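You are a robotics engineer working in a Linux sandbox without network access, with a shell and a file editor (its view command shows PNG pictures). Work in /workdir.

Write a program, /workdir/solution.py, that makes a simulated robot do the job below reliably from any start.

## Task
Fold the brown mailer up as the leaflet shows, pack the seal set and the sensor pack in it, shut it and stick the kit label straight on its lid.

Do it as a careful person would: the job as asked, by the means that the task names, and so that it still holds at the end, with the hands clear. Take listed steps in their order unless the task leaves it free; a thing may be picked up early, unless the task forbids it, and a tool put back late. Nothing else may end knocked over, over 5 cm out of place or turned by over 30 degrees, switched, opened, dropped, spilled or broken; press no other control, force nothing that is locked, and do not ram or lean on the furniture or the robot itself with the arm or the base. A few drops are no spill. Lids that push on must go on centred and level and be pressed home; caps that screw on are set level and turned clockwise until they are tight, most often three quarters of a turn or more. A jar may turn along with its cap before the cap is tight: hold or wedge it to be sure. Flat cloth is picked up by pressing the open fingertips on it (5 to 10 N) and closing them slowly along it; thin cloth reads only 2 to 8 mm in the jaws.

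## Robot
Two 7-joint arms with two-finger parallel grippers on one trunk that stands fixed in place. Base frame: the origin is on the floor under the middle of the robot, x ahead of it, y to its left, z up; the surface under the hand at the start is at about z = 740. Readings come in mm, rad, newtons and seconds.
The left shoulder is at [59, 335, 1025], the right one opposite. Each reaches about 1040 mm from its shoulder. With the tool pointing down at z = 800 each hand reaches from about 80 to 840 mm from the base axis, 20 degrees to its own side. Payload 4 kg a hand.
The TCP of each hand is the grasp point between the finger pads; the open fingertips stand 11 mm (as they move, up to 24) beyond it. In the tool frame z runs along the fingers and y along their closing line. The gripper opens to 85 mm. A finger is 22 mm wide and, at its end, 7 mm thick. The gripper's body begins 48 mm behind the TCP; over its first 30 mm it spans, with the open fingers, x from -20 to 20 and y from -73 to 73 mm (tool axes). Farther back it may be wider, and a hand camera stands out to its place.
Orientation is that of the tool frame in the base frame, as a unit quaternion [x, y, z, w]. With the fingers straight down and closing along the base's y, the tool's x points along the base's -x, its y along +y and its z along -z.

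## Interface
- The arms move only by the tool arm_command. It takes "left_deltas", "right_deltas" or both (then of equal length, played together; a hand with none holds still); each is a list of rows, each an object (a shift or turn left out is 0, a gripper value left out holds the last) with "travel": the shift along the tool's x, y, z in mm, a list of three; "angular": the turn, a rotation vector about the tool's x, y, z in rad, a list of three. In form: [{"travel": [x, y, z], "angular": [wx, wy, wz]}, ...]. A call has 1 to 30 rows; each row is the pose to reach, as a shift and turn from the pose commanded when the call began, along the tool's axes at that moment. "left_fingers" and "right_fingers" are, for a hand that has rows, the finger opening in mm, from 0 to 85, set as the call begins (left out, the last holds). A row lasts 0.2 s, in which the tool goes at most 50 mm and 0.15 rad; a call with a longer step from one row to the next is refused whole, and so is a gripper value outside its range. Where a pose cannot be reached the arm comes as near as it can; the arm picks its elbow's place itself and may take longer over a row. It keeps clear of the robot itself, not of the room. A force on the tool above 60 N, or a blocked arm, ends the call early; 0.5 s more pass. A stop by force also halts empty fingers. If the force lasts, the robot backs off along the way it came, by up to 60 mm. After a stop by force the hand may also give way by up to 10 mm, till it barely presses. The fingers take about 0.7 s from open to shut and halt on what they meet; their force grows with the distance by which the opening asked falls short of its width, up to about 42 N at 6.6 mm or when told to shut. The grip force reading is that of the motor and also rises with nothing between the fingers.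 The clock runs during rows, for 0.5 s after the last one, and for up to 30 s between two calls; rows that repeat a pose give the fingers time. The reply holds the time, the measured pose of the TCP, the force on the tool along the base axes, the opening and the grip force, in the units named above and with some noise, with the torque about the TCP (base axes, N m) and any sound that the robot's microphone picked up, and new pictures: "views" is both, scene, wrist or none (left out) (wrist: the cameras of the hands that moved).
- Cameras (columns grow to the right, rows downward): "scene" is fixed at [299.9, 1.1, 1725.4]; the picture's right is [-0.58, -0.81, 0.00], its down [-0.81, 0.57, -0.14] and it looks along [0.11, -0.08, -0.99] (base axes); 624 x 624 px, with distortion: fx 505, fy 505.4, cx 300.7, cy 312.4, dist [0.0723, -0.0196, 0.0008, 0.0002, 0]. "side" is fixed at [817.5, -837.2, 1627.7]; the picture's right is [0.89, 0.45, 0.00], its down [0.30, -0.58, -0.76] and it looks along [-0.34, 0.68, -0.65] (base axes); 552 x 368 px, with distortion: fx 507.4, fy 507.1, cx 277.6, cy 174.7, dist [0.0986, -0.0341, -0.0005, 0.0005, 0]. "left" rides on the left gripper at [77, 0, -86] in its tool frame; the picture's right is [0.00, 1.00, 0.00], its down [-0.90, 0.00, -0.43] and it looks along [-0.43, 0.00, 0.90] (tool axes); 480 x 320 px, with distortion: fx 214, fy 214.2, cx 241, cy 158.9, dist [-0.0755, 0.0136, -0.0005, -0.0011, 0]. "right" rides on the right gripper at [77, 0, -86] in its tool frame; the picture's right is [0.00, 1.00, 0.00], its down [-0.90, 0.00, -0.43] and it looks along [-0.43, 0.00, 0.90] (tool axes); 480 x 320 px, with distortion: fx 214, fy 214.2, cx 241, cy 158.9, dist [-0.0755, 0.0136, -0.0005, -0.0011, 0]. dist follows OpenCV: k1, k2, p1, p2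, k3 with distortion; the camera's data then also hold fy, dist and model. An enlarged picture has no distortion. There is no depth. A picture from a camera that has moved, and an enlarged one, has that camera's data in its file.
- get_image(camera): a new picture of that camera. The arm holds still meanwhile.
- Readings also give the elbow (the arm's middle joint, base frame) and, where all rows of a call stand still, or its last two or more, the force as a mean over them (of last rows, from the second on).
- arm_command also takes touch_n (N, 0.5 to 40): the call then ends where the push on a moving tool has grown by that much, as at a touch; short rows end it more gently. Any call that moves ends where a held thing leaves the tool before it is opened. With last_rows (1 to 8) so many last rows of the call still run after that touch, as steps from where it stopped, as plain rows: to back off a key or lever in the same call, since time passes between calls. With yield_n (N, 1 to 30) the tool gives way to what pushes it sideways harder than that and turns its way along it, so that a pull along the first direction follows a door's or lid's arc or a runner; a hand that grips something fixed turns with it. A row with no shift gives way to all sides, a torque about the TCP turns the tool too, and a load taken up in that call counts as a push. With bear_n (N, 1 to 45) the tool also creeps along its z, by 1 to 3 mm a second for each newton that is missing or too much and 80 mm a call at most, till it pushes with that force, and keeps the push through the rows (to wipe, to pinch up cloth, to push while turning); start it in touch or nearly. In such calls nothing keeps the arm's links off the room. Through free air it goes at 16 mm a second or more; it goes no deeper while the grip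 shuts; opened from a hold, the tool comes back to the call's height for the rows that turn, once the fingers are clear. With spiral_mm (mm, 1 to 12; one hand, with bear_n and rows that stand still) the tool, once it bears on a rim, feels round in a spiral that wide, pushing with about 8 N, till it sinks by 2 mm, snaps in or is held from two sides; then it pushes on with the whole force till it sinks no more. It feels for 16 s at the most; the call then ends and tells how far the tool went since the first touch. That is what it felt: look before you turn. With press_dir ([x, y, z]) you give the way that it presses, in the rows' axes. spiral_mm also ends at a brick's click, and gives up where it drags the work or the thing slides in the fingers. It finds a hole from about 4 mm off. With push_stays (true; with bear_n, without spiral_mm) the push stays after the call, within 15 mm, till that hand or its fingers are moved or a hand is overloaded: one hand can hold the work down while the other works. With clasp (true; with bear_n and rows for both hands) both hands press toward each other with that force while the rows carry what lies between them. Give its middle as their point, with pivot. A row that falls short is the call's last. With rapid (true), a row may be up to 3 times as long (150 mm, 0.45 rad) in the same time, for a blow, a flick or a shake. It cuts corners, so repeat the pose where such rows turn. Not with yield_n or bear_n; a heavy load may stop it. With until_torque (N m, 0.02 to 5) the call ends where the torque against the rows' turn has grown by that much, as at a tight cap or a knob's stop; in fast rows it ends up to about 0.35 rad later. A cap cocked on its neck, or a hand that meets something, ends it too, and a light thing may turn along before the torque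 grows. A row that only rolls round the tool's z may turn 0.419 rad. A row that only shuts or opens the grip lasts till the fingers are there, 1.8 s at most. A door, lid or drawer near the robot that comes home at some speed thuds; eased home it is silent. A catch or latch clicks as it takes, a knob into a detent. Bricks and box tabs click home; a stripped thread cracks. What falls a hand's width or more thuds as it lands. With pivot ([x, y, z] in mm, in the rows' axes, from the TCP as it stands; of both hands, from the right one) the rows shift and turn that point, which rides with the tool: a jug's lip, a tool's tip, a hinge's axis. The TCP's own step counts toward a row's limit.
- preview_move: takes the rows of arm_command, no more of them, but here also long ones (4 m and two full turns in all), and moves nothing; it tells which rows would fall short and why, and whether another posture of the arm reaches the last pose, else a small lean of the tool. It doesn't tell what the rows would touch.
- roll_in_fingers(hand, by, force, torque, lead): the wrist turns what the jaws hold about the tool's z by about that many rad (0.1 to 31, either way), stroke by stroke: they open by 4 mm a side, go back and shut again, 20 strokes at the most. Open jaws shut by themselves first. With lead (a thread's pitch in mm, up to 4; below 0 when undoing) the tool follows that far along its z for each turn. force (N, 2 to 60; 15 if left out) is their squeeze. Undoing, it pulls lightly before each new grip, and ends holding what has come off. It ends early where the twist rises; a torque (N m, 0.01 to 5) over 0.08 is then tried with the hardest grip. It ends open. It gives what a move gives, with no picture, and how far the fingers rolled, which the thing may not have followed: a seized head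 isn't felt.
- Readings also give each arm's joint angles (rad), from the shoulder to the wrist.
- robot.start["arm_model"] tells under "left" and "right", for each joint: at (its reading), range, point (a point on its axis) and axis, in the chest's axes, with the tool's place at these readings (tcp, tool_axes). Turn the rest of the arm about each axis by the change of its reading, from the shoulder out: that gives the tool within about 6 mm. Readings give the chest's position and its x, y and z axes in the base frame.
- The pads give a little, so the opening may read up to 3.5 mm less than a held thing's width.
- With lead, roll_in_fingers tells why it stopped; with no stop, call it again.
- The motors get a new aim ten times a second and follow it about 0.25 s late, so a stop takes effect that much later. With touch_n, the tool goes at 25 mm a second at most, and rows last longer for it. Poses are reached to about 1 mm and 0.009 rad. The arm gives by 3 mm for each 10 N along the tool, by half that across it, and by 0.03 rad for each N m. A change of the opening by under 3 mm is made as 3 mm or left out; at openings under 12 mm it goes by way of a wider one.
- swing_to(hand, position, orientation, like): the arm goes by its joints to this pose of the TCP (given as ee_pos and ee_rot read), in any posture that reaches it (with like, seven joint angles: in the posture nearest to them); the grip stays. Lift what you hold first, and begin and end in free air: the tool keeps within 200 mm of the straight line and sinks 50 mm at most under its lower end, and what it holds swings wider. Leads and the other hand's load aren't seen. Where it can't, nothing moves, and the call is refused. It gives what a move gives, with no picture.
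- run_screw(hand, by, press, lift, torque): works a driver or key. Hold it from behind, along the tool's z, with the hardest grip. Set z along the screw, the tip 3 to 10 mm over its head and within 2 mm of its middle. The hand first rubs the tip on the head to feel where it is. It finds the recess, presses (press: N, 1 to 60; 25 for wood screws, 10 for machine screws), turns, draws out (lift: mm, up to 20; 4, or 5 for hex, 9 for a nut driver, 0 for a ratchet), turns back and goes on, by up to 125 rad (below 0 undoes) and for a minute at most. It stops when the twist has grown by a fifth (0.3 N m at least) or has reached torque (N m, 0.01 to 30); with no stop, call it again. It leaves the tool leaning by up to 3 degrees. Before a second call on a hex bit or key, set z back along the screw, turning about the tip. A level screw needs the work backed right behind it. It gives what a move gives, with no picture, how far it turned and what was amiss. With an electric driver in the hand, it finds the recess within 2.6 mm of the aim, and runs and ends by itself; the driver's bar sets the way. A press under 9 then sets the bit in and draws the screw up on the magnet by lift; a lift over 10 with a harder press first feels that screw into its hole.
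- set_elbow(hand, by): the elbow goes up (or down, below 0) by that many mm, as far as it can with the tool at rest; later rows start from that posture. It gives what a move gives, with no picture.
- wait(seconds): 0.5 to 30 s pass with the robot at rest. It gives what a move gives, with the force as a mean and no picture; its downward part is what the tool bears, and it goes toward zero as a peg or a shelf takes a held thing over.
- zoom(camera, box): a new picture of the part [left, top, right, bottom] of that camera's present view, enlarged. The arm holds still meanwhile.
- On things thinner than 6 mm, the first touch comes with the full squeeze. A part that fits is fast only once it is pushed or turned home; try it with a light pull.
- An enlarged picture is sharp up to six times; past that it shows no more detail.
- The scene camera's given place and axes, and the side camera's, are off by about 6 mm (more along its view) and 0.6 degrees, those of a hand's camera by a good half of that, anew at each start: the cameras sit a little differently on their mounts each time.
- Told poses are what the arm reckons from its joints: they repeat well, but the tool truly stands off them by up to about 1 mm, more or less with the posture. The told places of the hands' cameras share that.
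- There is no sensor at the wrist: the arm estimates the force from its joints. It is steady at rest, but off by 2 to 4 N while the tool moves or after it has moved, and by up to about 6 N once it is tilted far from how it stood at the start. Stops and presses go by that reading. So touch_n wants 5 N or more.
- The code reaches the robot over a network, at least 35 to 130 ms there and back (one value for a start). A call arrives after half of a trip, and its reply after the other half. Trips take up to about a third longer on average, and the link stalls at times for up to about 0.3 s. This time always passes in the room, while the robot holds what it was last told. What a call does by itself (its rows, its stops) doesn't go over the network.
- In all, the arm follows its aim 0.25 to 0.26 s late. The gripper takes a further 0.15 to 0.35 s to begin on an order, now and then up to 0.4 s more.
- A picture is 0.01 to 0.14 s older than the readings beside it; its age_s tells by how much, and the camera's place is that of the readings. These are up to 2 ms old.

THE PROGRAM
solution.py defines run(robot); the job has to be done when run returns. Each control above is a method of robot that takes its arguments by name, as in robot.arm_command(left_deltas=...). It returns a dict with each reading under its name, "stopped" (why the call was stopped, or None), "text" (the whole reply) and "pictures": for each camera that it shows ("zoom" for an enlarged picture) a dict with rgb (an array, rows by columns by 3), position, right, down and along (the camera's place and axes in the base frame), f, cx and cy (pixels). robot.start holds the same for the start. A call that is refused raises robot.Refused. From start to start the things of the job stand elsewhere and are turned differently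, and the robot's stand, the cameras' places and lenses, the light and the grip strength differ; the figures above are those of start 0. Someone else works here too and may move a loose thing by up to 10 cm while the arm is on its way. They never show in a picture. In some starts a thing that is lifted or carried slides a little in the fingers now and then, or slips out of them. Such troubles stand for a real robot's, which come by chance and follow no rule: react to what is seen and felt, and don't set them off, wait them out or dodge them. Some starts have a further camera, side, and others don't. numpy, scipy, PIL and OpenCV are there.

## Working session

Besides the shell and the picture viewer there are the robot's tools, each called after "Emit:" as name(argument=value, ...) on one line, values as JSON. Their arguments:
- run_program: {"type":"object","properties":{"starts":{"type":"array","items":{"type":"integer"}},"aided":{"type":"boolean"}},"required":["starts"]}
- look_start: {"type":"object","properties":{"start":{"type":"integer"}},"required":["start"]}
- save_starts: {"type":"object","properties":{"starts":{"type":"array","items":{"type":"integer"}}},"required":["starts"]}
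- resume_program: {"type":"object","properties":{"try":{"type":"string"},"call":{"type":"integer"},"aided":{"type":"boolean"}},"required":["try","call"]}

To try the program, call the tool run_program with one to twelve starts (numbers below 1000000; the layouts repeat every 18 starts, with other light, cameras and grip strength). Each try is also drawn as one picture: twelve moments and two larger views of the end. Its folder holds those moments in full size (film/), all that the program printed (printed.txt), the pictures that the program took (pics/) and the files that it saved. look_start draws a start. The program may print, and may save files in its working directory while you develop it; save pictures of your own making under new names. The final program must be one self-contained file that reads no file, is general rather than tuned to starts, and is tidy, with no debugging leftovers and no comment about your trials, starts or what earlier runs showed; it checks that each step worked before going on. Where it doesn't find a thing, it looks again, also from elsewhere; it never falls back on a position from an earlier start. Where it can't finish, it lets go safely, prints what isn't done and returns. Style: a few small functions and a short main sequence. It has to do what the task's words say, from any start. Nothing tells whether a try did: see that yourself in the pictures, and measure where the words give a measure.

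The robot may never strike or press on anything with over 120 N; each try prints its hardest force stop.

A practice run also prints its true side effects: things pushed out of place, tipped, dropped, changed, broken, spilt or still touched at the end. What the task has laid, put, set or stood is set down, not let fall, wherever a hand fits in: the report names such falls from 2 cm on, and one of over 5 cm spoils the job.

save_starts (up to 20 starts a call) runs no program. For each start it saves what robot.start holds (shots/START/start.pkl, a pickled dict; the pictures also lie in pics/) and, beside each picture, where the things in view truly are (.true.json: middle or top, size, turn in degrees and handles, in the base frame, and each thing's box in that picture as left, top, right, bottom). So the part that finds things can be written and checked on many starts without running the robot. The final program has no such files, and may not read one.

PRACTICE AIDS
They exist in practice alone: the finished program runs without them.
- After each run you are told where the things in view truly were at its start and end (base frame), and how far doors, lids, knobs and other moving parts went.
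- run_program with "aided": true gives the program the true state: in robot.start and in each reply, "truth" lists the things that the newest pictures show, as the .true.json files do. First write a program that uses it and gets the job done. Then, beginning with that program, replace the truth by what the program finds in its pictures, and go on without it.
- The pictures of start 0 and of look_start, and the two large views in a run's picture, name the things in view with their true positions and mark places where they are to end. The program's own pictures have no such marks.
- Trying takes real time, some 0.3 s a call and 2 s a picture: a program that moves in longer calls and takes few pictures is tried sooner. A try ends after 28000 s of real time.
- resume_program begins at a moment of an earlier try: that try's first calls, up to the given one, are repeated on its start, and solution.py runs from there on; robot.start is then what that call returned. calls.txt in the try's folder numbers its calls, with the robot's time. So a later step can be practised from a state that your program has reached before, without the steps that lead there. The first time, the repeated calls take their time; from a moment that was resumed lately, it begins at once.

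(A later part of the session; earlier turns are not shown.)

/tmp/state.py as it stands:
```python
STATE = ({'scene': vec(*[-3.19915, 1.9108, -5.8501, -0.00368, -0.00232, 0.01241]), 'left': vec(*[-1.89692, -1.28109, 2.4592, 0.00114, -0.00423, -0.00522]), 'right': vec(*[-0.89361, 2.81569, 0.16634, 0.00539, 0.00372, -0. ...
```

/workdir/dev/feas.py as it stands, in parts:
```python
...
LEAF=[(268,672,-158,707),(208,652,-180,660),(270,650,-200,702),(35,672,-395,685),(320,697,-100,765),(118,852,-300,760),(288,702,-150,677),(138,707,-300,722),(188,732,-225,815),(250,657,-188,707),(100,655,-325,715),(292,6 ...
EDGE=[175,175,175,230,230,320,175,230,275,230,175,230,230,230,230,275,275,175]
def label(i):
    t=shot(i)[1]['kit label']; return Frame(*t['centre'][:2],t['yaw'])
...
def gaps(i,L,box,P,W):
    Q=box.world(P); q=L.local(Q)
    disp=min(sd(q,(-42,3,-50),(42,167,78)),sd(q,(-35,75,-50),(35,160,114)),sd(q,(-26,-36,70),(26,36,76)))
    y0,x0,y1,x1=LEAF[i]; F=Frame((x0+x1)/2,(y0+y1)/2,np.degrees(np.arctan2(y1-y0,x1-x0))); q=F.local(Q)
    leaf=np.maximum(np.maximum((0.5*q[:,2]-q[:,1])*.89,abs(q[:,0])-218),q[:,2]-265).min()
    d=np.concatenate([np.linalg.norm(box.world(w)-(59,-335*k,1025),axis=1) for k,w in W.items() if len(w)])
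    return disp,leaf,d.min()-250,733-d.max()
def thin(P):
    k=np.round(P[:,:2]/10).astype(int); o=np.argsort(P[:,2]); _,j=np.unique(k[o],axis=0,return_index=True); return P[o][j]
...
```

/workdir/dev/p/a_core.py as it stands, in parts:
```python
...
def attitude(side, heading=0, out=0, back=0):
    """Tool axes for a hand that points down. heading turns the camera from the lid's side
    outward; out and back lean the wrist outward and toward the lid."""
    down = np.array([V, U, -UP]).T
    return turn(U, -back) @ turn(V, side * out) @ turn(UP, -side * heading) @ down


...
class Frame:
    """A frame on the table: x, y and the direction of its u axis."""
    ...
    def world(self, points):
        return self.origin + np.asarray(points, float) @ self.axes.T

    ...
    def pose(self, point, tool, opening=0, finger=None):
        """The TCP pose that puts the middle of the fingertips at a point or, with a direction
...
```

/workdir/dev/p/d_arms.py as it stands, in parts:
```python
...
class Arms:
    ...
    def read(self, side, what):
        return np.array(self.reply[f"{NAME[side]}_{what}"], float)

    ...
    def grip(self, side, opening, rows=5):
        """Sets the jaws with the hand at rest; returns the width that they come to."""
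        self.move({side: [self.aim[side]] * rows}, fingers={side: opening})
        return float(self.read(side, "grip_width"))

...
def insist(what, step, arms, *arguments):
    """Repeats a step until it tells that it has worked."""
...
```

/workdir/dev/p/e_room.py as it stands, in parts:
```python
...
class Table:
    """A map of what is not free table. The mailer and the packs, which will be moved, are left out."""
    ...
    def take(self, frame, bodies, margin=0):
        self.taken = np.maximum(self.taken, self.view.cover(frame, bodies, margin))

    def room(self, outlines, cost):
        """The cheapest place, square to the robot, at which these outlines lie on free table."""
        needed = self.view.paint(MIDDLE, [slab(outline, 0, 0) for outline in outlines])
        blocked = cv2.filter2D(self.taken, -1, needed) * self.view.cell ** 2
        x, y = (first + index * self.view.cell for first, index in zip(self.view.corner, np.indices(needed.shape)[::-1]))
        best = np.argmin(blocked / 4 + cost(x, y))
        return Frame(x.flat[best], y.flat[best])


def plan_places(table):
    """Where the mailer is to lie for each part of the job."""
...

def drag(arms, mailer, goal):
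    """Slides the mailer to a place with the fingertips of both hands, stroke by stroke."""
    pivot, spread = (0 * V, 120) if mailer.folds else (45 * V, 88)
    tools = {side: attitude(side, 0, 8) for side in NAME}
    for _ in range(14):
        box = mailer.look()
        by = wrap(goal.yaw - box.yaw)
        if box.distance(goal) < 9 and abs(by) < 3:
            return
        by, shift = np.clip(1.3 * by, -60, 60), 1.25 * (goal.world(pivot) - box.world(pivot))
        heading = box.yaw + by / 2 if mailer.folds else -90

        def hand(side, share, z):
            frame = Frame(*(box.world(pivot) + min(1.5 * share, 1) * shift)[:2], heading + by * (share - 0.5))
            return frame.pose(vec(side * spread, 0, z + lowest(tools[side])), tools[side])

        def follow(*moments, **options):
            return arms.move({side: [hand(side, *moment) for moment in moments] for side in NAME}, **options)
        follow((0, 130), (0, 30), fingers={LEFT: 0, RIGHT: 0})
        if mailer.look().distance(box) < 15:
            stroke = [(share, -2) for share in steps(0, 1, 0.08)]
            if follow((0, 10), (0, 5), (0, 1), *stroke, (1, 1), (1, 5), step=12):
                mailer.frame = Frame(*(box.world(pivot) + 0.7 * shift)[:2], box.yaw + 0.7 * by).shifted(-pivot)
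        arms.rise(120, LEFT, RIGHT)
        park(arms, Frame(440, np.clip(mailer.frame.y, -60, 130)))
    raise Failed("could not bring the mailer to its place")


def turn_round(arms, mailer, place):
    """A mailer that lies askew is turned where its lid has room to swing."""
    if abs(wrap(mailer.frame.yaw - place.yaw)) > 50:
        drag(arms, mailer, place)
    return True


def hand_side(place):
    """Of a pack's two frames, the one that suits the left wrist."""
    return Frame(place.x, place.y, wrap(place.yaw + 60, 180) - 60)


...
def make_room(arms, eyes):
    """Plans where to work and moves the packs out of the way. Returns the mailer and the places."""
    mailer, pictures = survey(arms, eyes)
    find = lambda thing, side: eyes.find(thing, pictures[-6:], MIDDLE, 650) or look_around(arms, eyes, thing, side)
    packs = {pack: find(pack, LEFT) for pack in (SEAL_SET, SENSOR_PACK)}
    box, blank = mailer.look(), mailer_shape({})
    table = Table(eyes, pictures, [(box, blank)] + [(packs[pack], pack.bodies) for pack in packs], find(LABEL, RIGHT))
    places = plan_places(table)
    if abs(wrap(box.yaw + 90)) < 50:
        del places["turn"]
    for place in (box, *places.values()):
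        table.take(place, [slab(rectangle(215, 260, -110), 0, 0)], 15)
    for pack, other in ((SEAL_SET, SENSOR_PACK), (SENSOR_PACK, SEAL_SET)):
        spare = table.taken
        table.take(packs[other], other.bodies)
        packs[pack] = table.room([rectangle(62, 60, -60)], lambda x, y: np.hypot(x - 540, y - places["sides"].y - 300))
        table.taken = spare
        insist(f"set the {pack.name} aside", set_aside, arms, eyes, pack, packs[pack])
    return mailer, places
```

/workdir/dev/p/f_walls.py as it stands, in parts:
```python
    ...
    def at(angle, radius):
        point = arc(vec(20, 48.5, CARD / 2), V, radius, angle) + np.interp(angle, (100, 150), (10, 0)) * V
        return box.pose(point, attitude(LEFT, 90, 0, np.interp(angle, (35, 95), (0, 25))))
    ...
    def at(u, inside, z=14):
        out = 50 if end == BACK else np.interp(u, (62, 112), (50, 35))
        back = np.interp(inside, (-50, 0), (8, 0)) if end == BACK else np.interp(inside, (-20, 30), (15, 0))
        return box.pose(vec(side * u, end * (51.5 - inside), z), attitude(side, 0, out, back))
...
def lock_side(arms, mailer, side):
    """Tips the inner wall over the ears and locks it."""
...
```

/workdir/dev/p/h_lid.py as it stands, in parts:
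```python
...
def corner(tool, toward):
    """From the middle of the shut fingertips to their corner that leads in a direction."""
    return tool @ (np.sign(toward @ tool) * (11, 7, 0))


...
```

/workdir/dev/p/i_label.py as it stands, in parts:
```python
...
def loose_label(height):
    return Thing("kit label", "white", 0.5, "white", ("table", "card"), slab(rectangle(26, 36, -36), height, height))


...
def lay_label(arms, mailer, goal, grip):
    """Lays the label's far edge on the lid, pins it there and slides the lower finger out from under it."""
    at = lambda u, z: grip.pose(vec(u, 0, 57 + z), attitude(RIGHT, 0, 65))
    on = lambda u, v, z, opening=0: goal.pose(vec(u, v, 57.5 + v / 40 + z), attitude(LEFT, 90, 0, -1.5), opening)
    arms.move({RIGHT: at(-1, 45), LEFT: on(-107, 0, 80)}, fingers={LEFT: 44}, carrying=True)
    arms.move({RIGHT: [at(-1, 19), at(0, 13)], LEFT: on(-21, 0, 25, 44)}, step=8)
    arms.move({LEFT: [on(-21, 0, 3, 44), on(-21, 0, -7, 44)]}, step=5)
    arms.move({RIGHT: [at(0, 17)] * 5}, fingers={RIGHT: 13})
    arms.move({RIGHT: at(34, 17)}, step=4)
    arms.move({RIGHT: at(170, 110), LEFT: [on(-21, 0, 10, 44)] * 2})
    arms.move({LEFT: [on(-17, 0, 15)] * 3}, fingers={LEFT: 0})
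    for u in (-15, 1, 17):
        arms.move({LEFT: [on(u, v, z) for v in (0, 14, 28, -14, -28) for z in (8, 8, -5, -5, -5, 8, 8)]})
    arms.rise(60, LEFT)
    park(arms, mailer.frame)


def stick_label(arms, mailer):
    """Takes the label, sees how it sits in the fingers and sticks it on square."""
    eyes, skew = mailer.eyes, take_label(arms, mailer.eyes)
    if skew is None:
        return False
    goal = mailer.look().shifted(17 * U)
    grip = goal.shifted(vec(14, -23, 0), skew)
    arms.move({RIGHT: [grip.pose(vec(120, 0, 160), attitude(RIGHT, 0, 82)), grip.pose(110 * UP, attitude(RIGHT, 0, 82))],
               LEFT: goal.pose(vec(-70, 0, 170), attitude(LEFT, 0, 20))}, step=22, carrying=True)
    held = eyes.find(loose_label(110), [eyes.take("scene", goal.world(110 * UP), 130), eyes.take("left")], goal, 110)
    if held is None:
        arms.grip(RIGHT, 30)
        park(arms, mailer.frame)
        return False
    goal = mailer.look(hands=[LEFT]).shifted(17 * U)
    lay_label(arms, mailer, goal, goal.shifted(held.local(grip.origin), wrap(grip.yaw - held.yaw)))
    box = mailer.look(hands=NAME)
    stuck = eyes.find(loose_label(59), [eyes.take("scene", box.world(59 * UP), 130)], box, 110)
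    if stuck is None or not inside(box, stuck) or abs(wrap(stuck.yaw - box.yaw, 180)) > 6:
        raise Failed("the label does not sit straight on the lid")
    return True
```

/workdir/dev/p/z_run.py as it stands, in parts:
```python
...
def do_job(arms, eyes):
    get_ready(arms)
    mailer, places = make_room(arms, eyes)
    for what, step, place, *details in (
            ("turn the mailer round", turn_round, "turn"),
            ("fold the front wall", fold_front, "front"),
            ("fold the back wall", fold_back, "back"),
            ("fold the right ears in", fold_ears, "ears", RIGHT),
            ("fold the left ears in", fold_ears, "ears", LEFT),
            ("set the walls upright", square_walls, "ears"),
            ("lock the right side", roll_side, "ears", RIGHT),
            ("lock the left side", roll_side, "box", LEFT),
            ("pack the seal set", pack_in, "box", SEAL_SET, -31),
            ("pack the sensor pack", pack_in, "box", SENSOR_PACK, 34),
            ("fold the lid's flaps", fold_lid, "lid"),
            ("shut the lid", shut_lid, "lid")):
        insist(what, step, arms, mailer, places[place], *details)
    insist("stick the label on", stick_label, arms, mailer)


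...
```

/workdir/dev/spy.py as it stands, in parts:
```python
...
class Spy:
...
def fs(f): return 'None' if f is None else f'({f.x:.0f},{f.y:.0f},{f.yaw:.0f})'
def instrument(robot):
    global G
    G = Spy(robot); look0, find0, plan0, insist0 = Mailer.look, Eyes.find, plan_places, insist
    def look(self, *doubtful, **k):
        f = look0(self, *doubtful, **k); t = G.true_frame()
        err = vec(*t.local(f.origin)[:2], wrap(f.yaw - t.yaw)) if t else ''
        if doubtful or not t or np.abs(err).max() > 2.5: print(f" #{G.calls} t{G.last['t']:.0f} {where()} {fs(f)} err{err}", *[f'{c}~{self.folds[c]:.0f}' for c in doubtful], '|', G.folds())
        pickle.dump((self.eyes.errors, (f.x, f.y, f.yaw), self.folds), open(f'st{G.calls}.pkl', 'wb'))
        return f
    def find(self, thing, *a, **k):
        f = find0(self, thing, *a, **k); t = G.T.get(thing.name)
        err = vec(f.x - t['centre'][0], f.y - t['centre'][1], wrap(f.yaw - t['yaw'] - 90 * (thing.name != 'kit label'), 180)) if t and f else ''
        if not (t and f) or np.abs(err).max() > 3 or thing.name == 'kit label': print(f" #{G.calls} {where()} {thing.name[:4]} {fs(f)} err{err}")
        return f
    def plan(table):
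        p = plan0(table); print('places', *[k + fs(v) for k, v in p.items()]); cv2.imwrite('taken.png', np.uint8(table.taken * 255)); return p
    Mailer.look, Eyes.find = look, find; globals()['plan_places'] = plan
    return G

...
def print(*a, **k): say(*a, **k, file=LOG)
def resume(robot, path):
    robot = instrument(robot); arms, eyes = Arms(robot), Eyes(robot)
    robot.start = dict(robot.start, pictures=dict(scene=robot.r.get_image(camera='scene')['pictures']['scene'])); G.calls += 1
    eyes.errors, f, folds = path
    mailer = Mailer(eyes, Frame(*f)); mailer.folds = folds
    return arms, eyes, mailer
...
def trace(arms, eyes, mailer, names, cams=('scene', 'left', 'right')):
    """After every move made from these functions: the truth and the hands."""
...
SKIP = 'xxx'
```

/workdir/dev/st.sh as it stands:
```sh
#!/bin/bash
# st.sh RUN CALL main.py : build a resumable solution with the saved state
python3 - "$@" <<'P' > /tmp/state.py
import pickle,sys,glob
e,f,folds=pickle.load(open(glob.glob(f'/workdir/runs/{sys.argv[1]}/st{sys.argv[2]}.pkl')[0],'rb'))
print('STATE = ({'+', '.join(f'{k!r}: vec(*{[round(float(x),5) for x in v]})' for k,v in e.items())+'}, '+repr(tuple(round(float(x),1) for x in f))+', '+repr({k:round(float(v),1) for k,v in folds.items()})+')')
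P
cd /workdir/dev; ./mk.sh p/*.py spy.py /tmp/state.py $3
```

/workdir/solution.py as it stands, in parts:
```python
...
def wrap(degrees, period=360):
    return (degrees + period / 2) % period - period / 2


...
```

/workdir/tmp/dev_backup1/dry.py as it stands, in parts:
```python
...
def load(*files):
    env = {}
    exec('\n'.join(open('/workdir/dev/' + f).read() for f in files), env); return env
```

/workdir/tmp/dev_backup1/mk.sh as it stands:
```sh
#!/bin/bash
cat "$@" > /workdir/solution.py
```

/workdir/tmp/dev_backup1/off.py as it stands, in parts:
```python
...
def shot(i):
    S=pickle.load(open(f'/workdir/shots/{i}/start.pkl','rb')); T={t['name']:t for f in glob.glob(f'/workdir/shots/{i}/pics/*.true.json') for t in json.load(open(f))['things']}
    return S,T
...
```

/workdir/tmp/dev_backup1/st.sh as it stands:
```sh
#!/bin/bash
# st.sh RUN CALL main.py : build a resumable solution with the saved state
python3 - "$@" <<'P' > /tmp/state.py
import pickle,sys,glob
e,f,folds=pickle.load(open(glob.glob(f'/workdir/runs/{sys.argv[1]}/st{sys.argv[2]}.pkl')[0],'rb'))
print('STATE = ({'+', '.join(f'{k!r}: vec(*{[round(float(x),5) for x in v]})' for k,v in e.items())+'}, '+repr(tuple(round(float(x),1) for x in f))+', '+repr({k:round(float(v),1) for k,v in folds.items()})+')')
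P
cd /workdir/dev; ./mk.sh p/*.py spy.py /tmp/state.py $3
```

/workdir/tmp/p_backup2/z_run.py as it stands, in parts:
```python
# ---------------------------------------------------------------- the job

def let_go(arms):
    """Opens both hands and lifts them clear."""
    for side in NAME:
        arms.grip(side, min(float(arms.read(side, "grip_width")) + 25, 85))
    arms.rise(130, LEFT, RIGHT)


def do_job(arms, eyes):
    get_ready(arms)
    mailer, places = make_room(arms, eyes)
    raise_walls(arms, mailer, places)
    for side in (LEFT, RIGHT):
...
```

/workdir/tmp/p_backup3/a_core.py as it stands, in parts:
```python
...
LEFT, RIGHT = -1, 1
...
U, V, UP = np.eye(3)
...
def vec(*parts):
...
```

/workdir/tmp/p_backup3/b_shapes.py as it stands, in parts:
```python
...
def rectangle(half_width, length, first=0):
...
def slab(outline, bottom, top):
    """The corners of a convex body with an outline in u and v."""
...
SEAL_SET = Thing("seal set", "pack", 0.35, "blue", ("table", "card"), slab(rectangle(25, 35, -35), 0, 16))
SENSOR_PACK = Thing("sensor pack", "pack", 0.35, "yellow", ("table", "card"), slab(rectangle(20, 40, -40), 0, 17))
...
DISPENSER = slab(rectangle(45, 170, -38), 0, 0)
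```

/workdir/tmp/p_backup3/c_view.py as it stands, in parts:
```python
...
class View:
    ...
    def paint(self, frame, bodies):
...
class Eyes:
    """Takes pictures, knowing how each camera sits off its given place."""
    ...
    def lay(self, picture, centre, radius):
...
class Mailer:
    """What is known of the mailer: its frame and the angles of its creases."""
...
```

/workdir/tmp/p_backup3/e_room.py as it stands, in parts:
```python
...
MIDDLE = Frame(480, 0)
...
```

```bash
cd /workdir/dev; cat > ed.py <<'E'
def sub(f,a,b,n=1):
    s=open(f).read(); assert s.count(a)>=1,(f,a); open(f,'w').write(s.replace(a,b) if n==0 else s.replace(a,b,n))
def cut(f,a,b,new):
    s=open(f).read(); i=s.index(a); j=s.index(b,i) if b else len(s); open(f,'w').write(s[:i]+new+s[j:])
E
python3 - <<'E'
from ed import *
f='p/e_room.py'
cut(f,'    def room(self','def drag(','''    def room(self, x_best, y_best, x_least, *areas):
        """The nearest place, square to the robot, at which these areas lie on free table."""
        needed = self.view.paint(MIDDLE, [slab([(u, v) for u in area[:2] for v in area[2:]], 0, 0) for area in areas])
        blocked = cv2.filter2D(self.taken, -1, needed) * self.view.cell ** 2
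        x, y = (first + index * self.view.cell for first, index in zip(self.view.corner, np.indices(needed.shape)[::-1]))
        best = np.argmin(blocked / 4 + np.hypot(x - x_best, y - y_best) + 4 * np.maximum(x_least - x, 0))
        return Frame(x.flat[best], y.flat[best])


# Where the mailer is to lie for each part of the job: the x and y that suit the arms best, the least x,
# and the areas (from u to u, from v to v) that the card covers or the hands sweep low over.
FLAT = (-225, 225, -62, 62), (-140, 140, -62, 200), (-85, 85, 0, 272)
PLACES = {"turn": (405, 100, 330, (-160, 160, -170, 290), (-230, 230, -100, 220)),
          "front": (405, 100, 330, *FLAT, (-140, 140, -145, 0)),
          "back": (405, 100, 310, *FLAT, (-85, 85, 0, 295), (0, 300, -50, 50)),
          "ears": (405, 100, 385, (-230, 330, -62, 190)),
          "box": (455, 0, 440, (-225, 175, -62, 110)),
          "lid": (435, 100, 425, (-150, 285, -62, 187))}


''')
cut(f,'    places = plan_places(table)',None,'''    places = {name: table.room(*needs) for name, needs in PLACES.items()}
    for place in (box, *places.values()):
        table.take(place, [slab(rectangle(215, 260, -110), 0, 0)], 10)
    for pack, other in ((SEAL_SET, SENSOR_PACK), (SENSOR_PACK, SEAL_SET)):
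        spare = table.taken
        table.take(packs[other], other.bodies)
        packs[pack] = table.room(540, 380, 510, (-70, 70, -60, 60))
        table.taken = spare
        insist(f"set the {pack.name} aside", set_aside, arms, eyes, pack, packs[pack])
    return mailer, places


''')
f='p/i_label.py'
sub(f,'grip.pose(vec(120, 0, 160), attitude(RIGHT, 0, 82)), grip.pose(110 * UP, attitude(RIGHT, 0, 82))','grip.pose(vec(120, 0, 170), attitude(RIGHT, 0, 82)), grip.pose(140 * UP, attitude(RIGHT, 0, 82))')
sub(f,'goal.pose(vec(-70, 0, 170), attitude(LEFT, 0, 20))','goal.pose(vec(-80, 0, 190), attitude(LEFT, 0, 20))')
sub(f,'loose_label(110), [eyes.take("scene", goal.world(110 * UP), 130)','loose_label(140), [eyes.take("scene", goal.world(140 * UP), 130)')
sub(f,'RIGHT: at(170, 110)','RIGHT: at(110, 110)')
sub('spy.py',"look0, find0, plan0, insist0 = Mailer.look, Eyes.find, plan_places, insist","look0, find0, room0, insist0 = Mailer.look, Eyes.find, Table.room, insist")
cut('spy.py','    def plan(table):','    return G','''    def room(table, *a):
        p = room0(table, *a); print('room', fs(p), end=' '); cv2.imwrite('taken.png', np.uint8(table.taken * 255)); return p
    def insist_(what, step, *a):
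        def counted(*b):
            try: r = step(*b)
            except Bumped: print(f'   BUMPED #{G.calls}', what); raise
            if not r: print(f'   RETRY #{G.calls}', what)
            return r
        return insist0(what, counted, *a)
    Mailer.look, Eyes.find, Table.room = look, find, room; globals()['insist'] = insist_
''')
E
python3 sweep.py; cat > plan.py <<'E'
exec(open('feas.py').read().split("if __name__")[0])
SW=pickle.load(open('/workdir/tmp/sweeps.pkl','rb')); SW={k:(thin(P),W) for k,(P,W) in SW.items()}
USE={'front':['front'],'back':['back'],'ears':['earsR','earsL','square','rollR'],'box':['rollL','pack'],'lid':['flaps','shut','label']}
for i in range(18):
    S,T=shot(i); t=Table.__new__(Table); t.view=Eyes(None).lay(dict(S['pictures']['scene'],camera='scene'),MIDDLE.origin,650); t.view.eye=MIDDLE.world(1e6*UP)
    y,x=np.indices(t.view.seen['table'].shape)*t.view.cell; x+=t.view.corner[0]; y+=t.view.corner[1]; y0,x0,y1,x1=LEAF[i]
    t.taken=np.float32((x<EDGE[i])|((y<y0)&(y>y1)&(x>x0+(x1-x0)*(y-y0)/(y1-y0)))); t.take(label(i),[DISPENSER]); out=[]
    for k,needs in PLACES.items():
        p=t.room(*needs); g=np.min([gaps(i,label(i),p,*SW[s]) for s in USE[k]],0) if k in USE else np.ones(4)*99
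        out.append(f"{k[:2]}({p.x:.0f},{p.y:.0f})"+''.join(f' {n}{v:.0f}' for n,v in zip('DLNF',g) if v<15))
    print(i,*out)
E
python3 plan.py
```

```text
0 tu(382,100) fr(405,100) ba(382,100) ea(405,100) bo(455,0) li(435,100)
1 tu(360,100) fr(380,98) ba(358,98) L14 ea(405,100) bo(455,0) li(435,100)
2 tu(360,100) fr(388,92) ba(365,92) ea(405,100) bo(455,0) li(435,100)
3 tu(405,195) fr(398,100) ba(405,120) ea(405,100) bo(455,0) li(435,100)
4 tu(405,100) fr(405,100) ba(405,100) ea(405,145) bo(455,0) li(435,100)
5 tu(490,100) fr(465,100) ba(405,100) ea(405,100) bo(455,0) li(435,100)
6 tu(392,108) fr(405,100) ba(390,100) ea(405,100) bo(455,0) li(435,100)
7 tu(405,100) fr(405,100) ba(405,100) ea(405,100) bo(455,0) li(435,100)
8 tu(445,100) fr(420,100) ba(405,100) ea(405,122) bo(455,0) li(435,100)
9 tu(405,410) fr(392,92) ba(370,92) ea(405,100) bo(455,0) li(435,100)
10 tu(365,100) fr(382,100) ba(360,100) L14 ea(405,100) bo(455,0) li(435,100)
11 tu(405,452) fr(398,98) ba(375,98) ea(395,102) bo(455,0) li(435,100)
12 tu(400,100) fr(405,100) ba(395,100) L13 ea(405,100) bo(455,0) li(435,100)
13 tu(400,108) fr(405,100) ba(405,100) ea(405,112) bo(455,0) li(435,100)
14 tu(405,100) fr(405,100) ba(405,100) L14 ea(405,100) bo(455,0) li(435,100)
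15 tu(445,100) fr(420,100) ba(405,100) ea(405,100) bo(455,0) li(435,100)
16 tu(445,102) fr(420,100) ba(405,100) ea(405,100) bo(455,0) li(435,100)
17 tu(395,435) fr(355,95) ba(328,125) ea(405,208) bo(455,52) li(428,162) D15 L8
```

```bash
cd /workdir/dev; python3 - <<'E'
from ed import *
f='p/e_room.py'
sub(f,'(-85, 85, 0, 295)','(-85, 85, 0, 302)')
cut(f,'def turn_round','def hand_side','')
sub(f,'''abs(by) < 3:
            return
''','''abs(by) < 3:
            return True
''')
sub(f,'''    for place in (box, *places''','''    if abs(wrap(box.yaw + 90)) < 50:
        places["turn"] = places["front"]
    for place in (box, *places''')
sub('p/z_run.py','("turn the mailer round", turn_round, "turn")','("turn the mailer square", drag, "turn")')
E
./mk.sh p/*.py spy.py t1.py; python3 -m pyflakes ../solution.py 2>/dev/null | head; python3 -c "exec(open('/workdir/solution.py').read())"; rm -f log.txt joints.txt
```

```text
(no output)
```

Emit:
run_program(starts=[0,3], aided=true)

```text
start 0: the program ran to its end; ended at 828 s after 463 calls; force stops 4, the hardest at 64 N; side effects: none; picture: runs/058_start0/film.png
truly, at the start (base frame, mm): brown mailer middle [368.0, -28.0, 741.0], turned -108.0 degrees; seal set middle [571.0, 192.0, 748.0], turned -169.0 degrees; brown mailer inside top [371.0, -29.0, 743.0], turned -108.0 degrees; sensor pack middle [469.0, 273.0, 748.0], turned 141.0 degrees; kit label middle [508.0, -305.0, 815.0], turned -79.0 degrees; brown mailer right lid wing middle [488.0, -171.0, 741.0], turned to 0.0 degrees (shut 90.0, open 0.0); label dispenser middle [592.0, -289.0, 797.0], turned -79.0 degrees; brown mailer lid middle [518.0, -78.0, 741.0], turned to -0.0 degrees (shut 90.0, open 0.0); brown mailer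 tuck flap middle [589.0, -102.0, 741.0], turned to -0.0 degrees (shut 90.0, open 0.0); brown mailer right back ear middle [408.0, -155.0, 741.0], turned to 0.0 degrees (shut 90.0, open 0.0); brown mailer back wall middle [444.0, -53.0, 741.0], turned to -0.0 degrees (shut 90.0, open 0.0); brown mailer left inner wall middle [424.0, 142.0, 741.0], turned to -0.0 degrees (shut 90.0, open 0.0); brown mailer left wall top middle [415.0, 113.0, 741.0], turned to -0.0 degrees (shut 90.0, open 0.0); brown mailer left lid wing middle [549.0, 14.0, 741.0], turned to 0.0 degrees (shut 90.0, open 0.0); brown mailer right outer wall middle [331.0, -139.0, 741.0], turned to -0.0 degrees (shut 90.0, open 0.0); brown mailer left outer wall middle [405.0, 83.0, 741.0], turned to -0.0 degrees (shut 90.0, open 0.0)
truly, at the end (base frame, mm): brown mailer middle [423.0, 108.0, 741.0], turned -87.0 degrees; seal set middle [541.0, 398.0, 748.0], turned -180.0 degrees; brown mailer inside top [427.0, 109.0, 743.0], turned -87.0 degrees; sensor pack middle [539.0, 495.0, 748.0], turned 180.0 degrees; kit label middle [508.0, -305.0, 815.0], turned -79.0 degrees; brown mailer left lid wing middle [483.0, 210.0, 848.0], turned to 0.7 degrees (shut 90.0, open 0.0); brown mailer right lid wing middle [495.0, 15.0, 848.0], turned to 0.0 degrees (shut 90.0, open 0.0); brown mailer tuck flap middle [496.0, 113.0, 922.0], turned to 0.8 degrees (shut 90.0, open 0.0); brown mailer right inner wall middle [430.0, -16.0, 807.0], turned to 75.8 degrees (shut 90.0, open 0.0); brown mailer left inner wall middle [412.0, 286.0, 760.0], turned to 0.9 degrees (shut 90.0, open 0.0); brown mailer right wall top middle [431.0, -26.0, 781.0], turned to 1.5 degrees (shut 90.0, open 0.0); brown mailer left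 wall top middle [414.0, 256.0, 753.0], turned to 0.8 degrees (shut 90.0, open 0.0); brown mailer left front ear middle [382.0, 198.0, 772.0], turned to 71.2 degrees (shut 90.0, open 0.0); brown mailer lid middle [489.0, 112.0, 847.0], turned to 3.9 degrees (shut 90.0, open 0.0); brown mailer left back ear middle [452.0, 196.0, 772.0], turned to 86.7 degrees (shut 90.0, open 0.0); brown mailer right front ear middle [394.0, 19.0, 772.0], turned to 82.4 degrees (shut 90.0, open 0.0)
truly, parts that move: brown mailer right lid wing turns from 90 (shut) to 0 (open) degrees: 0 at the start, 0 to 0.1 on the way, 0 at the end; brown mailer lid turns from 90 (shut) to 0 (open) degrees: -0 at the start, -3.7 to 39 on the way, 3.9 at the end; brown mailer tuck flap turns from 90 (shut) to 0 (open) degrees: -0 at the start, -0.3 to 5.1 on the way, 0.8 at the end; brown mailer right back ear turns from 90 (shut) to 0 (open) degrees: 0 at the start, -42.7 to 171.1 on the way, 86.4 at the end; brown mailer back wall turns from 90 (shut) to 0 (open) degrees: -0 at the start, -1.3 to 154.9 on the way, 80.2 at the end; brown mailer left inner wall turns from 90 (shut) to 0 (open) degrees: -0 at the start, -0 to 1.9 on the way, 0.9 at the end; brown mailer left wall top turns from 90 (shut) to 0 (open) degrees: -0 at the start, -0.4 to 7.1 on the way, 0.8 at the end; brown mailer left lid wing turns from 90 (shut) to 0 (open) degrees: 0 at the start, 0 to 1.1 on the way, 0.7 at the end
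Not done: could not lock the right side; the steps after it are left undone too.

start 3: the program ran to its end; ended at 853 s after 469 calls; force stops 1, the hardest at 60 N; side effects: none; picture: runs/058_start3/film.png
truly, at the start (base frame, mm): brown mailer middle [340.0, -116.0, 741.0], turned -103.0 degrees; seal set middle [569.0, 50.0, 748.0], turned -91.0 degrees; brown mailer inside top [344.0, -117.0, 743.0], turned -103.0 degrees; sensor pack middle [483.0, 130.0, 748.0], turned -122.0 degrees; kit label middle [465.0, -415.0, 815.0], turned -127.0 degrees; brown mailer left inner wall middle [380.0, 59.0, 741.0], turned to -0.0 degrees (shut 90.0, open 0.0); brown mailer left wall top middle [373.0, 29.0, 741.0], turned to -0.0 degrees (shut 90.0, open 0.0); brown mailer left back ear middle [440.0, -29.0, 741.0], turned to 0.0 degrees (shut 90.0, open 0.0); brown mailer left outer wall middle [366.0, -2.0, 741.0], turned to -0.0 degrees (shut 90.0, open 0.0); brown mailer left lid wing middle [517.0, -56.0, 741.0], turned to 0.0 degrees (shut 90.0, open 0.0); label dispenser middle [533.0, -466.0, 797.0], turned -127.0 degrees; brown mailer left front ear middle [287.0, 6.0, 741.0], turned to -0.0 degrees (shut 90.0, open 0.0); brown mailer right lid wing middle [473.0, -247.0, 741.0], turned to 0.0 degrees (shut 90.0, open 0.0); brown mailer right back ear middle [393.0, -239.0, 741.0], turned to 0.0 degrees (shut 90.0, open 0.0); brown mailer back wall middle [418.0, -134.0, 741.0], turned to -0.0 degrees (shut 90.0, open 0.0); brown mailer right inner wall middle [300.0, -292.0, 741.0], turned to -0.0 degrees (shut 90.0, open 0.0)
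truly, at the end (base frame, mm): brown mailer middle [417.0, 92.0, 741.0], turned -87.0 degrees; seal set middle [414.0, 126.0, 751.0], turned -178.0 degrees; brown mailer inside top [421.0, 92.0, 743.0], turned -87.0 degrees; sensor pack middle [419.0, 55.0, 751.0], turned -176.0 degrees; kit label middle [465.0, -415.0, 815.0], turned -127.0 degrees; label dispenser middle [533.0, -466.0, 797.0], turned -127.0 degrees; brown mailer left wall top middle [412.0, 177.0, 799.0], turned to 80.4 degrees (shut 90.0, open 0.0); brown mailer left outer wall middle [412.0, 180.0, 770.0], turned to 89.6 degrees (shut 90.0, open 0.0); brown mailer left inner wall middle [412.0, 173.0, 772.0], turned to 98.8 degrees (shut 90.0, open 0.0); brown mailer left lid wing middle [413.0, 164.0, 777.0], turned to 103.2 degrees (shut 90.0, open 0.0); brown mailer left back ear middle [441.0, 178.0, 768.0], turned to 89.5 degrees (shut 90.0, open 0.0); brown mailer left front ear middle [383.0, 175.0, 769.0], turned to 89.4 degrees (shut 90.0, open 0.0); brown mailer lid middle [417.0, 92.0, 797.0], turned to 90.4 degrees (shut 90.0, open 0.0); brown mailer back wall middle [468.0, 95.0, 770.0], turned to 91.3 degrees (shut 90.0, open 0.0); brown mailer tuck flap middle [368.0, 89.0, 770.0], turned to 89.2 degrees (shut 90.0, open 0.0); brown mailer front wall middle [365.0, 89.0, 770.0], turned to 89.1 degrees (shut 90.0, open 0.0)
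truly, parts that move: brown mailer left inner wall turns from 90 (shut) to 0 (open) degrees: -0 at the start, -0 to 109.1 on the way, 98.8 at the end; brown mailer left wall top turns from 90 (shut) to 0 (open) degrees: -0 at the start, -0.4 to 98.7 on the way, 80.4 at the end; brown mailer left back ear turns from 90 (shut) to 0 (open) degrees: 0 at the start, -42.4 to 170.8 on the way, 89.5 at the end; brown mailer left outer wall turns from 90 (shut) to 0 (open) degrees: -0 at the start, -3.7 to 90.5 on the way, 89.6 at the end; brown mailer left lid wing turns from 90 (shut) to 0 (open) degrees: 0 at the start, 0 to 172 on the way, 103.2 at the end; brown mailer left front ear turns from 90 (shut) to 0 (open) degrees: -0 at the start, -40.5 to 167.1 on the way, 89.4 at the end; brown mailer right lid wing turns from 90 (shut) to 0 (open) degrees: 0 at the start, 0 to 172 on the way, 102.9 at the end; brown mailer right back ear turns from 90 (shut) to 0 (open) degrees: 0 at the start, -42.4 to 168.2 on the way, 89.5 at the end
Not done: could not stick the label on; the steps after it are left undone too.
```

```bash
cd /workdir; for s in 0 3; do echo == $s; cut -c1-190 runs/058_start$s/log.txt; done
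```

```text
== 0
 #20 make_room:667 kit  (508,-304,-80) err[ 0.4  1.3 -0.7]
room (382,100,-90) room (405,100,-90) room (375,100,-90) room (405,100,-90) room (455,0,-90) room (435,100,-90) room (540,398,-90) room (540,495,-90)    !#63 fold_front:731 the right forearm
 #72 t136 fold_front:737 (418,98,269) err[ 0.7 -0.4  0.1] front~79 | lfe=-34 rfe=-34
 #93 t175 lift_back:747 (373,101,271) err[1.4 0.4 0.4] back~2 | F=80 lid=4 rfe=-34
 #101 t192 lift_back:747 (371,101,271) err[1.3 0.2 0.3] back~29 | F=80 B=22 lid=11 rfe=-34
 #115 t230 fold_back:772 (367,101,272) err[ 0.8 -0.6  0. ] back~85 | lfe=-34 rfe=-34 lbe=-26 rbe=-26
 #144 t285 fold_ears:797 (407,101,270) err[ 0.6 -0.4  0.2] right front ear~62 right back ear~83 | lfe=-33 rfe=76 lbe=-26 rbe=86
 #165 t325 fold_ears:797 (406,101,270) err[ 1.3 -0.1  0.4] left front ear~76 left back ear~89 | lfe=78 rfe=76 lbe=88 rbe=86
 #186 t358 square_walls:813 (406,101,270) err[ 1.3 -0.7  0.2] front~81 back~82 | lfe=78 rfe=76 lbe=88 rbe=86
 #210 t402 curl_side:878 (407,101,-90) err[ 0.8 -0.3 -0.2] right outer~43 | F=90 B=78 lid=5 lfe=78 rfe=85 lbe=88 rbe=86
 #261 t478 roll_side:932 (410,99,-89) err[ 0.6 -1.1 -0.1] right outer~54 | lfe=78 rfe=85 lbe=88 rbe=84 rO=46 rI=67
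   RETRY #261 lock the right side
 #312 t558 roll_side:932 (414,72,-87) err[ 0.2 -0.7  0.3] right outer~22 | lid=4 rfe=72 rbe=78 rO=3 rI=65
   RETRY #312 lock the right side
 #313 t558 grip_front:823 (414,75,-87) err[-2.9 -1.  -0.1] | lid=4 rfe=72 rbe=78 rO=3 rI=65
 #319 t569 curl_side:858 (407,105,-90) err[-4.5  0.2 -0.4] | F=90 B=78 lid=4 lfe=76 rfe=72 lbe=87 rbe=78 lO=12
 #336 t600 curl_side:878 (408,101,-90) err[ 1.   0.3 -0. ] right outer~53 | F=89 B=78 lid=4 lfe=76 rfe=85 lbe=87 rbe=86 lO=12
   !#375 relax:478 stopped in row 5 (right hand): the force on the tool passed its limit at 60 N (the readings are from after the stop)
   BUMPED #375 lock the right side
   !#395 press_tab:894 stopped in row 2 (right hand): the force on the tool passed its limit at 64 N (the readings are from after the stop)
 #418 t740 roll_side:932 (420,99,-88) err[ 0.5 -0.5  0.1] right outer~53 | lfe=71 rfe=84 lbe=87 lO=11 rO=45 rI=76
   RETRY #418 lock the right side
   !#434 press_tab:894 stopped in row 2 (right hand): the force on the tool passed its limit at 64 N (the readings are from after the stop)
   !#447 press_tab:894 stopped in row 2 (right hand): the force on the tool passed its limit at 63 N (the readings are from after the stop)
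 #460 t821 roll_side:932 (422,108,-87) err[ 0.1 -0.8  0.3] right outer~51 | lfe=71 rfe=82 lbe=87 lO=11 rO=40 rI=76
   RETRY #460 lock the right side
Not done: could not lock the right side; the steps after it are left undone too.
== 3
 #20 make_room:667 kit  (461,-415,-128) err[-3.9  0.4 -1.4]
room (388,62,-90) room (402,100,-90) room (405,112,-90) room (405,100,-90) room (455,0,-90) room (435,100,-90) room (540,410,-90) room (540,508,-90)    !#46 drag:613 stopped in row 23 (left 
   BUMPED #46 turn the mailer square
 #91 t175 fold_front:737 (407,99,271) err[ 0.8 -0.8 -0.1] front~79 | lfe=-34 rfe=-34
 #112 t214 lift_back:747 (403,115,271) err[ 0.6 -0.2 -0.1] back~3 | F=80 lid=6 rfe=-34
 #120 t231 lift_back:747 (400,115,271) err[ 0.7 -0.4 -0.1] back~27 | F=80 B=22 lid=11 rfe=-34
 #134 t270 fold_back:772 (398,115,272) err[ 0.7 -0.6 -0.2] back~85 | lfe=-34 rfe=-34 lbe=-26 rbe=-26
 #163 t326 fold_ears:797 (404,100,270) err[ 0.8 -0.8 -0.3] right front ear~75 right back ear~83 | lfe=-32 rfe=77 lbe=-26 rbe=85
 #184 t367 fold_ears:797 (404,100,270) err[ 0.5 -0.3 -0. ] left front ear~73 left back ear~88 | lfe=79 rfe=77 lbe=87 rbe=85
 #205 t401 square_walls:813 (404,100,270) err[ 0.8 -0.3 -0.1] front~80 back~83 | lfe=79 rfe=77 lbe=87 rbe=85
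 #229 t444 curl_side:878 (406,100,-90) err[ 0.8 -0.7 -0.3] right outer~42 | F=90 B=80 lid=6 lfe=79 rfe=87 lbe=86 rbe=85
   !#247 press_tab:894 heard: click
 #284 t545 curl_side:878 (457,1,-90) err[ 0.7 -1.1 -0.2] left outer~41 | F=90 B=89 lfe=85 rfe=89 lbe=87 rbe=89 rO=90 rT=82 rI=97
   !#307 press_tab:894 heard: click
 #337 lies_well:946 seal None err
   RETRY #339 pack the seal set
 #409 t776 fold_lid:1037 (422,92,-89) err[ 0.7 -1.2  0.1] left wing~100 right wing~100 tuck~56 | tuck=56 rfe=89 lbe=90 rbe=90 lO=90 lT=80 rO=90 rT=81 rI=98 lW=104 rW=103
 #429 t811 shut_lid:1067 (416,92,-87) err[ 0.2 -0.8  0. ] lid~90 | lfe=89 rfe=89 lbe=90 rbe=90 lO=90 lT=80 lI=99 rO=90 rT=81 rI=98 lW=103
 #432 look_around:552 kit  None err
 #435 look_around:552 kit  (462,-413,-127) err[-2.8  2.4  0.2]
 #437 take_label:1082 kit  None err
   RETRY #437 stick the label on
 #440 look_around:552 kit  None err
 #443 look_around:552 kit  (462,-414,-128) err[-2.6  1.4 -1.3]
 #445 take_label:1082 kit  None err
   RETRY #445 stick the label on
 #448 look_around:552 kit  None err
 #451 look_around:552 kit  (462,-414,-128) err[-2.7  1.4 -1.3]
 #453 take_label:1082 kit  None err
   RETRY #453 stick the label on
 #456 look_around:552 kit  (672,-4,-92) err[206.8 411.5  34.7]
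 #458 take_label:1082 kit  None err
   RETRY #458 stick the label on
 #461 look_around:552 kit  None err
 #464 look_around:552 kit  (462,-414,-128) err[-2.6  1.4 -1.2]
 #466 take_label:1082 kit  None err
   RETRY #466 stick the label on
Not done: could not stick the label on; the steps after it are left undone too.
```

```bash
cd /workdir; grep -E '^(21[1-9]|22[0-9]) ' runs/058_start0/joints.txt | sed 's/ l \[.*| r / r /' | cut -c1-150; echo; grep -E '^(23[0-9]|24[0-8]) ' runs/058_start3/joints.txt | sed 's/ l \[.*| r / r /' | cut -c1-150;  grep -E '^(4[3-7]) ' runs/058_start3/joints.txt | cut -c1-200; grep -A1 '!#63' runs/058_start0/log.txt | head -1 | cut -c150-; grep '!#46' runs/058_start3/log.txt | cut -c150-
```

```text
211 lock_side:905 r [ 387. -116.  819.] 0.19 0.50 -0.29 2.20 -0.23 0.28 -0.21 F[1. 0. 2.] w55 |
212 lock_side:906 r [382.  36. 799.] 1.36 0.71 0.53 1.91 -0.22 0.43 -0.79 F[-0.  1.  0.] w56 |
213 lock_side:908 r [382.  30. 794.] 1.35 0.71 0.52 1.93 -0.22 0.41 -0.78 F[-1.  1.  4.] w56 |
214 lock_side:908 r [382.  23. 795.] 1.34 0.70 0.52 1.95 -0.22 0.38 -0.77 F[0. 0. 0.] w56 |
215 lock_side:909 r [405.  21. 792.] 1.22 0.75 0.08 2.10 1.62 0.56 -2.67 F[-15.  -2.  10.] w56 |
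216 press_tab:890 r [405.  21. 792.] 1.23 0.76 0.08 2.11 1.65 0.57 -2.72 F[-17.  -3.  24.] w56 |
217 press_tab:891 r [405.  21. 792.] 1.23 0.76 0.08 2.11 1.66 0.57 -2.72 F[-17.  -3.  23.] w56 |
218 press_tab:894 r [408.  21. 788.] 1.23 0.77 0.08 2.10 1.65 0.58 -2.73 F[-15.  -2.  30.] w58 |
219 press_tab:894 r [408.  21. 788.] 1.22 0.77 0.08 2.10 1.67 0.58 -2.75 F[-14.  -3.  38.] w58 |
220 press_tab:894 r [410.  22. 785.] 1.21 0.77 0.08 2.10 1.67 0.56 -2.75 F[-13.  -5.  44.] w60 |
221 press_tab:894 r [410.  21. 782.] 1.21 0.78 0.08 2.09 1.66 0.56 -2.73 F[-11.  -2.  48.] w61 |
222 press_tab:894 r [410.  21. 781.] 1.21 0.78 0.08 2.09 1.64 0.56 -2.71 F[-11.  -4.  49.] w63 |
223 press_tab:894 r [411.  20. 778.] 1.20 0.79 0.08 2.08 1.63 0.55 -2.71 F[-10.  -3.  48.] w66 |
224 press_tab:894 r [411.  18. 776.] 1.20 0.79 0.08 2.09 1.65 0.55 -2.72 F[-10.  -6.  51.] w67 |
225 press_tab:894 r [412.  18. 776.] 1.20 0.79 0.08 2.09 1.66 0.55 -2.73 F[-12.  -8.  54.] w67 |
226 press_tab:896 r [409.  17. 779.] 1.22 0.79 0.09 2.09 1.62 0.56 -2.72 F[-7.  2.  1.] w67 |
227 press_tab:897 r [410.  18. 779.] 1.22 0.79 0.09 2.09 1.62 0.56 -2.71 F[-7. -2.  3.] w67 |
228 press_tab:890 r [409.  17. 779.] 1.22 0.79 0.09 2.09 1.62 0.56 -2.71 F[-6.  0.  4.] w67 |
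229 press_tab:891 r [409.  17. 779.] 1.22 0.79 0.09 2.09 1.62 0.56 -2.71 F[-6.  0.  3.] w67 |

230 lock_side:905 r [ 385. -117.  819.] 0.19 0.49 -0.30 2.21 -0.23 0.27 -0.22 F[-0.  0. -0.] w55 |
231 lock_side:906 r [381.  36. 799.] 1.36 0.70 0.53 1.91 -0.23 0.43 -0.78 F[-2.  1.  2.] w55 |
232 lock_side:908 r [380.  29. 794.] 1.36 0.71 0.53 1.93 -0.23 0.41 -0.78 F[ 1.  1. -0.] w37 |
233 lock_side:908 r [380.  21. 794.] 1.35 0.70 0.53 1.95 -0.23 0.41 -0.77 F[ 0. -0.  1.] w20 |
234 lock_side:909 r [392.  20. 794.] 0.92 0.69 -0.20 2.01 1.23 0.56 -2.17 F[-2.  0.  1.] w23 |
235 lock_side:909 r [411.  17. 789.] 1.13 0.77 -0.03 2.09 1.62 0.65 -2.68 F[2. 3. 0.] w23 |
236 press_tab:890 r [411.  15. 780.] 1.13 0.79 -0.03 2.09 1.66 0.66 -2.73 F[ 2.  2. -0.] w23 |
237 press_tab:891 r [412.  15. 780.] 1.13 0.79 -0.03 2.09 1.66 0.66 -2.72 F[ 2.  1. -1.] w9 |
238 press_tab:894 r [412.  15. 780.] 1.13 0.79 -0.03 2.09 1.67 0.66 -2.74 F[ 0. -0.  8.] w9 |
239 press_tab:894 r [412.  15. 779.] 1.14 0.80 -0.03 2.10 1.68 0.67 -2.76 F[-2. -3. 19.] w9 |
240 press_tab:894 r [412.  16. 775.] 1.14 0.81 -0.03 2.10 1.70 0.68 -2.79 F[-1. -2. 20.] w9 |
241 press_tab:894 r [412.  16. 774.] 1.14 0.82 -0.03 2.10 1.71 0.68 -2.79 F[-2. -2. 25.] w9 |
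242 press_tab:894 r [412.  16. 773.] 1.14 0.82 -0.03 2.10 1.71 0.68 -2.79 F[-3. -3. 28.] w9 |
243 press_tab:894 r [413.  16. 773.] 1.14 0.82 -0.03 2.09 1.71 0.68 -2.79 F[-4. -4. 34.] w10 |
244 press_tab:894 r [413.  16. 772.] 1.13 0.82 -0.03 2.09 1.71 0.67 -2.79 F[-3. -4. 38.] w10 |
245 press_tab:894 r [413.  16. 772.] 1.13 0.82 -0.03 2.09 1.71 0.67 -2.79 F[-3. -5. 42.] w10 |
246 press_tab:894 r [413.  16. 771.] 1.13 0.82 -0.03 2.09 1.71 0.67 -2.79 F[-4. -5. 46.] w10 |
247 press_tab:894 r [413.  16. 770.] 1.13 0.82 -0.03 2.09 1.71 0.67 -2.79 F[-5. -6. 48.] w10 |
248 press_tab:896 r [412.  14. 778.] 1.13 0.80 -0.04 2.09 1.66 0.67 -2.72 F[ 2. -1. -1.] w10 |
44 drag:610 l [396. -36. 795.] 0.39 0.80 -0.58 1.74 0.49 0.66 -1.04 F[-0. -1.  1.] w0 | r [ 369. -217.  796.] 0.12 0.50 -0.13 2.28 -0.21 0.32 -0.18 F[-1.  2.  0.] w0 |
46 drag:613 l [436. 140. 767.] -0.02 0.76 -0.56 1.98 0.54 0.48 -0.86 F[-1. -2.  2.] w0 | r [432. -40. 767.] 0.58 0.73 -0.01 1.85 -0.21 0.49 -0.43 F[-0.  3.  0.] w0 |
47 let_go:508 l [436. 140. 769.] -0.02 0.76 -0.56 1.98 0.54 0.48 -0.86 F[-1. -2.  3.] w25 | r [432. -40. 767.] 0.58 0.72 -0.01 1.86 -0.21 0.49 -0.43 F[ 1.  3. -1.] w0 |
    !#63 fold_front:731 the right forearm leant on something, up to 13 N
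   !#46 drag:613 stopped in row 23 (left hand): the force on the tool passed its limit at 60 N (the readings are from after the stop)
```

```bash
cd /workdir/dev; cat > t2.py <<'E'
def run(robot):
    global SKIP; SKIP = r'\b(lid|[l][fb]e|tuck|l[OTI])=\S+ ?'
    arms, eyes, mailer = resume(robot, STATE)
    arms.aim[LEFT] = (arms.aim[LEFT][0] - 3 * UP, arms.aim[LEFT][1])
    trace(arms, eyes, mailer, ('lock_side',), ['scene', 'right', 'left'])
    lock_side(arms, mailer, RIGHT)
    say(open('log.txt').read())
E
./st.sh 058_start0 210 t2.py
```

```text
(no output)
```

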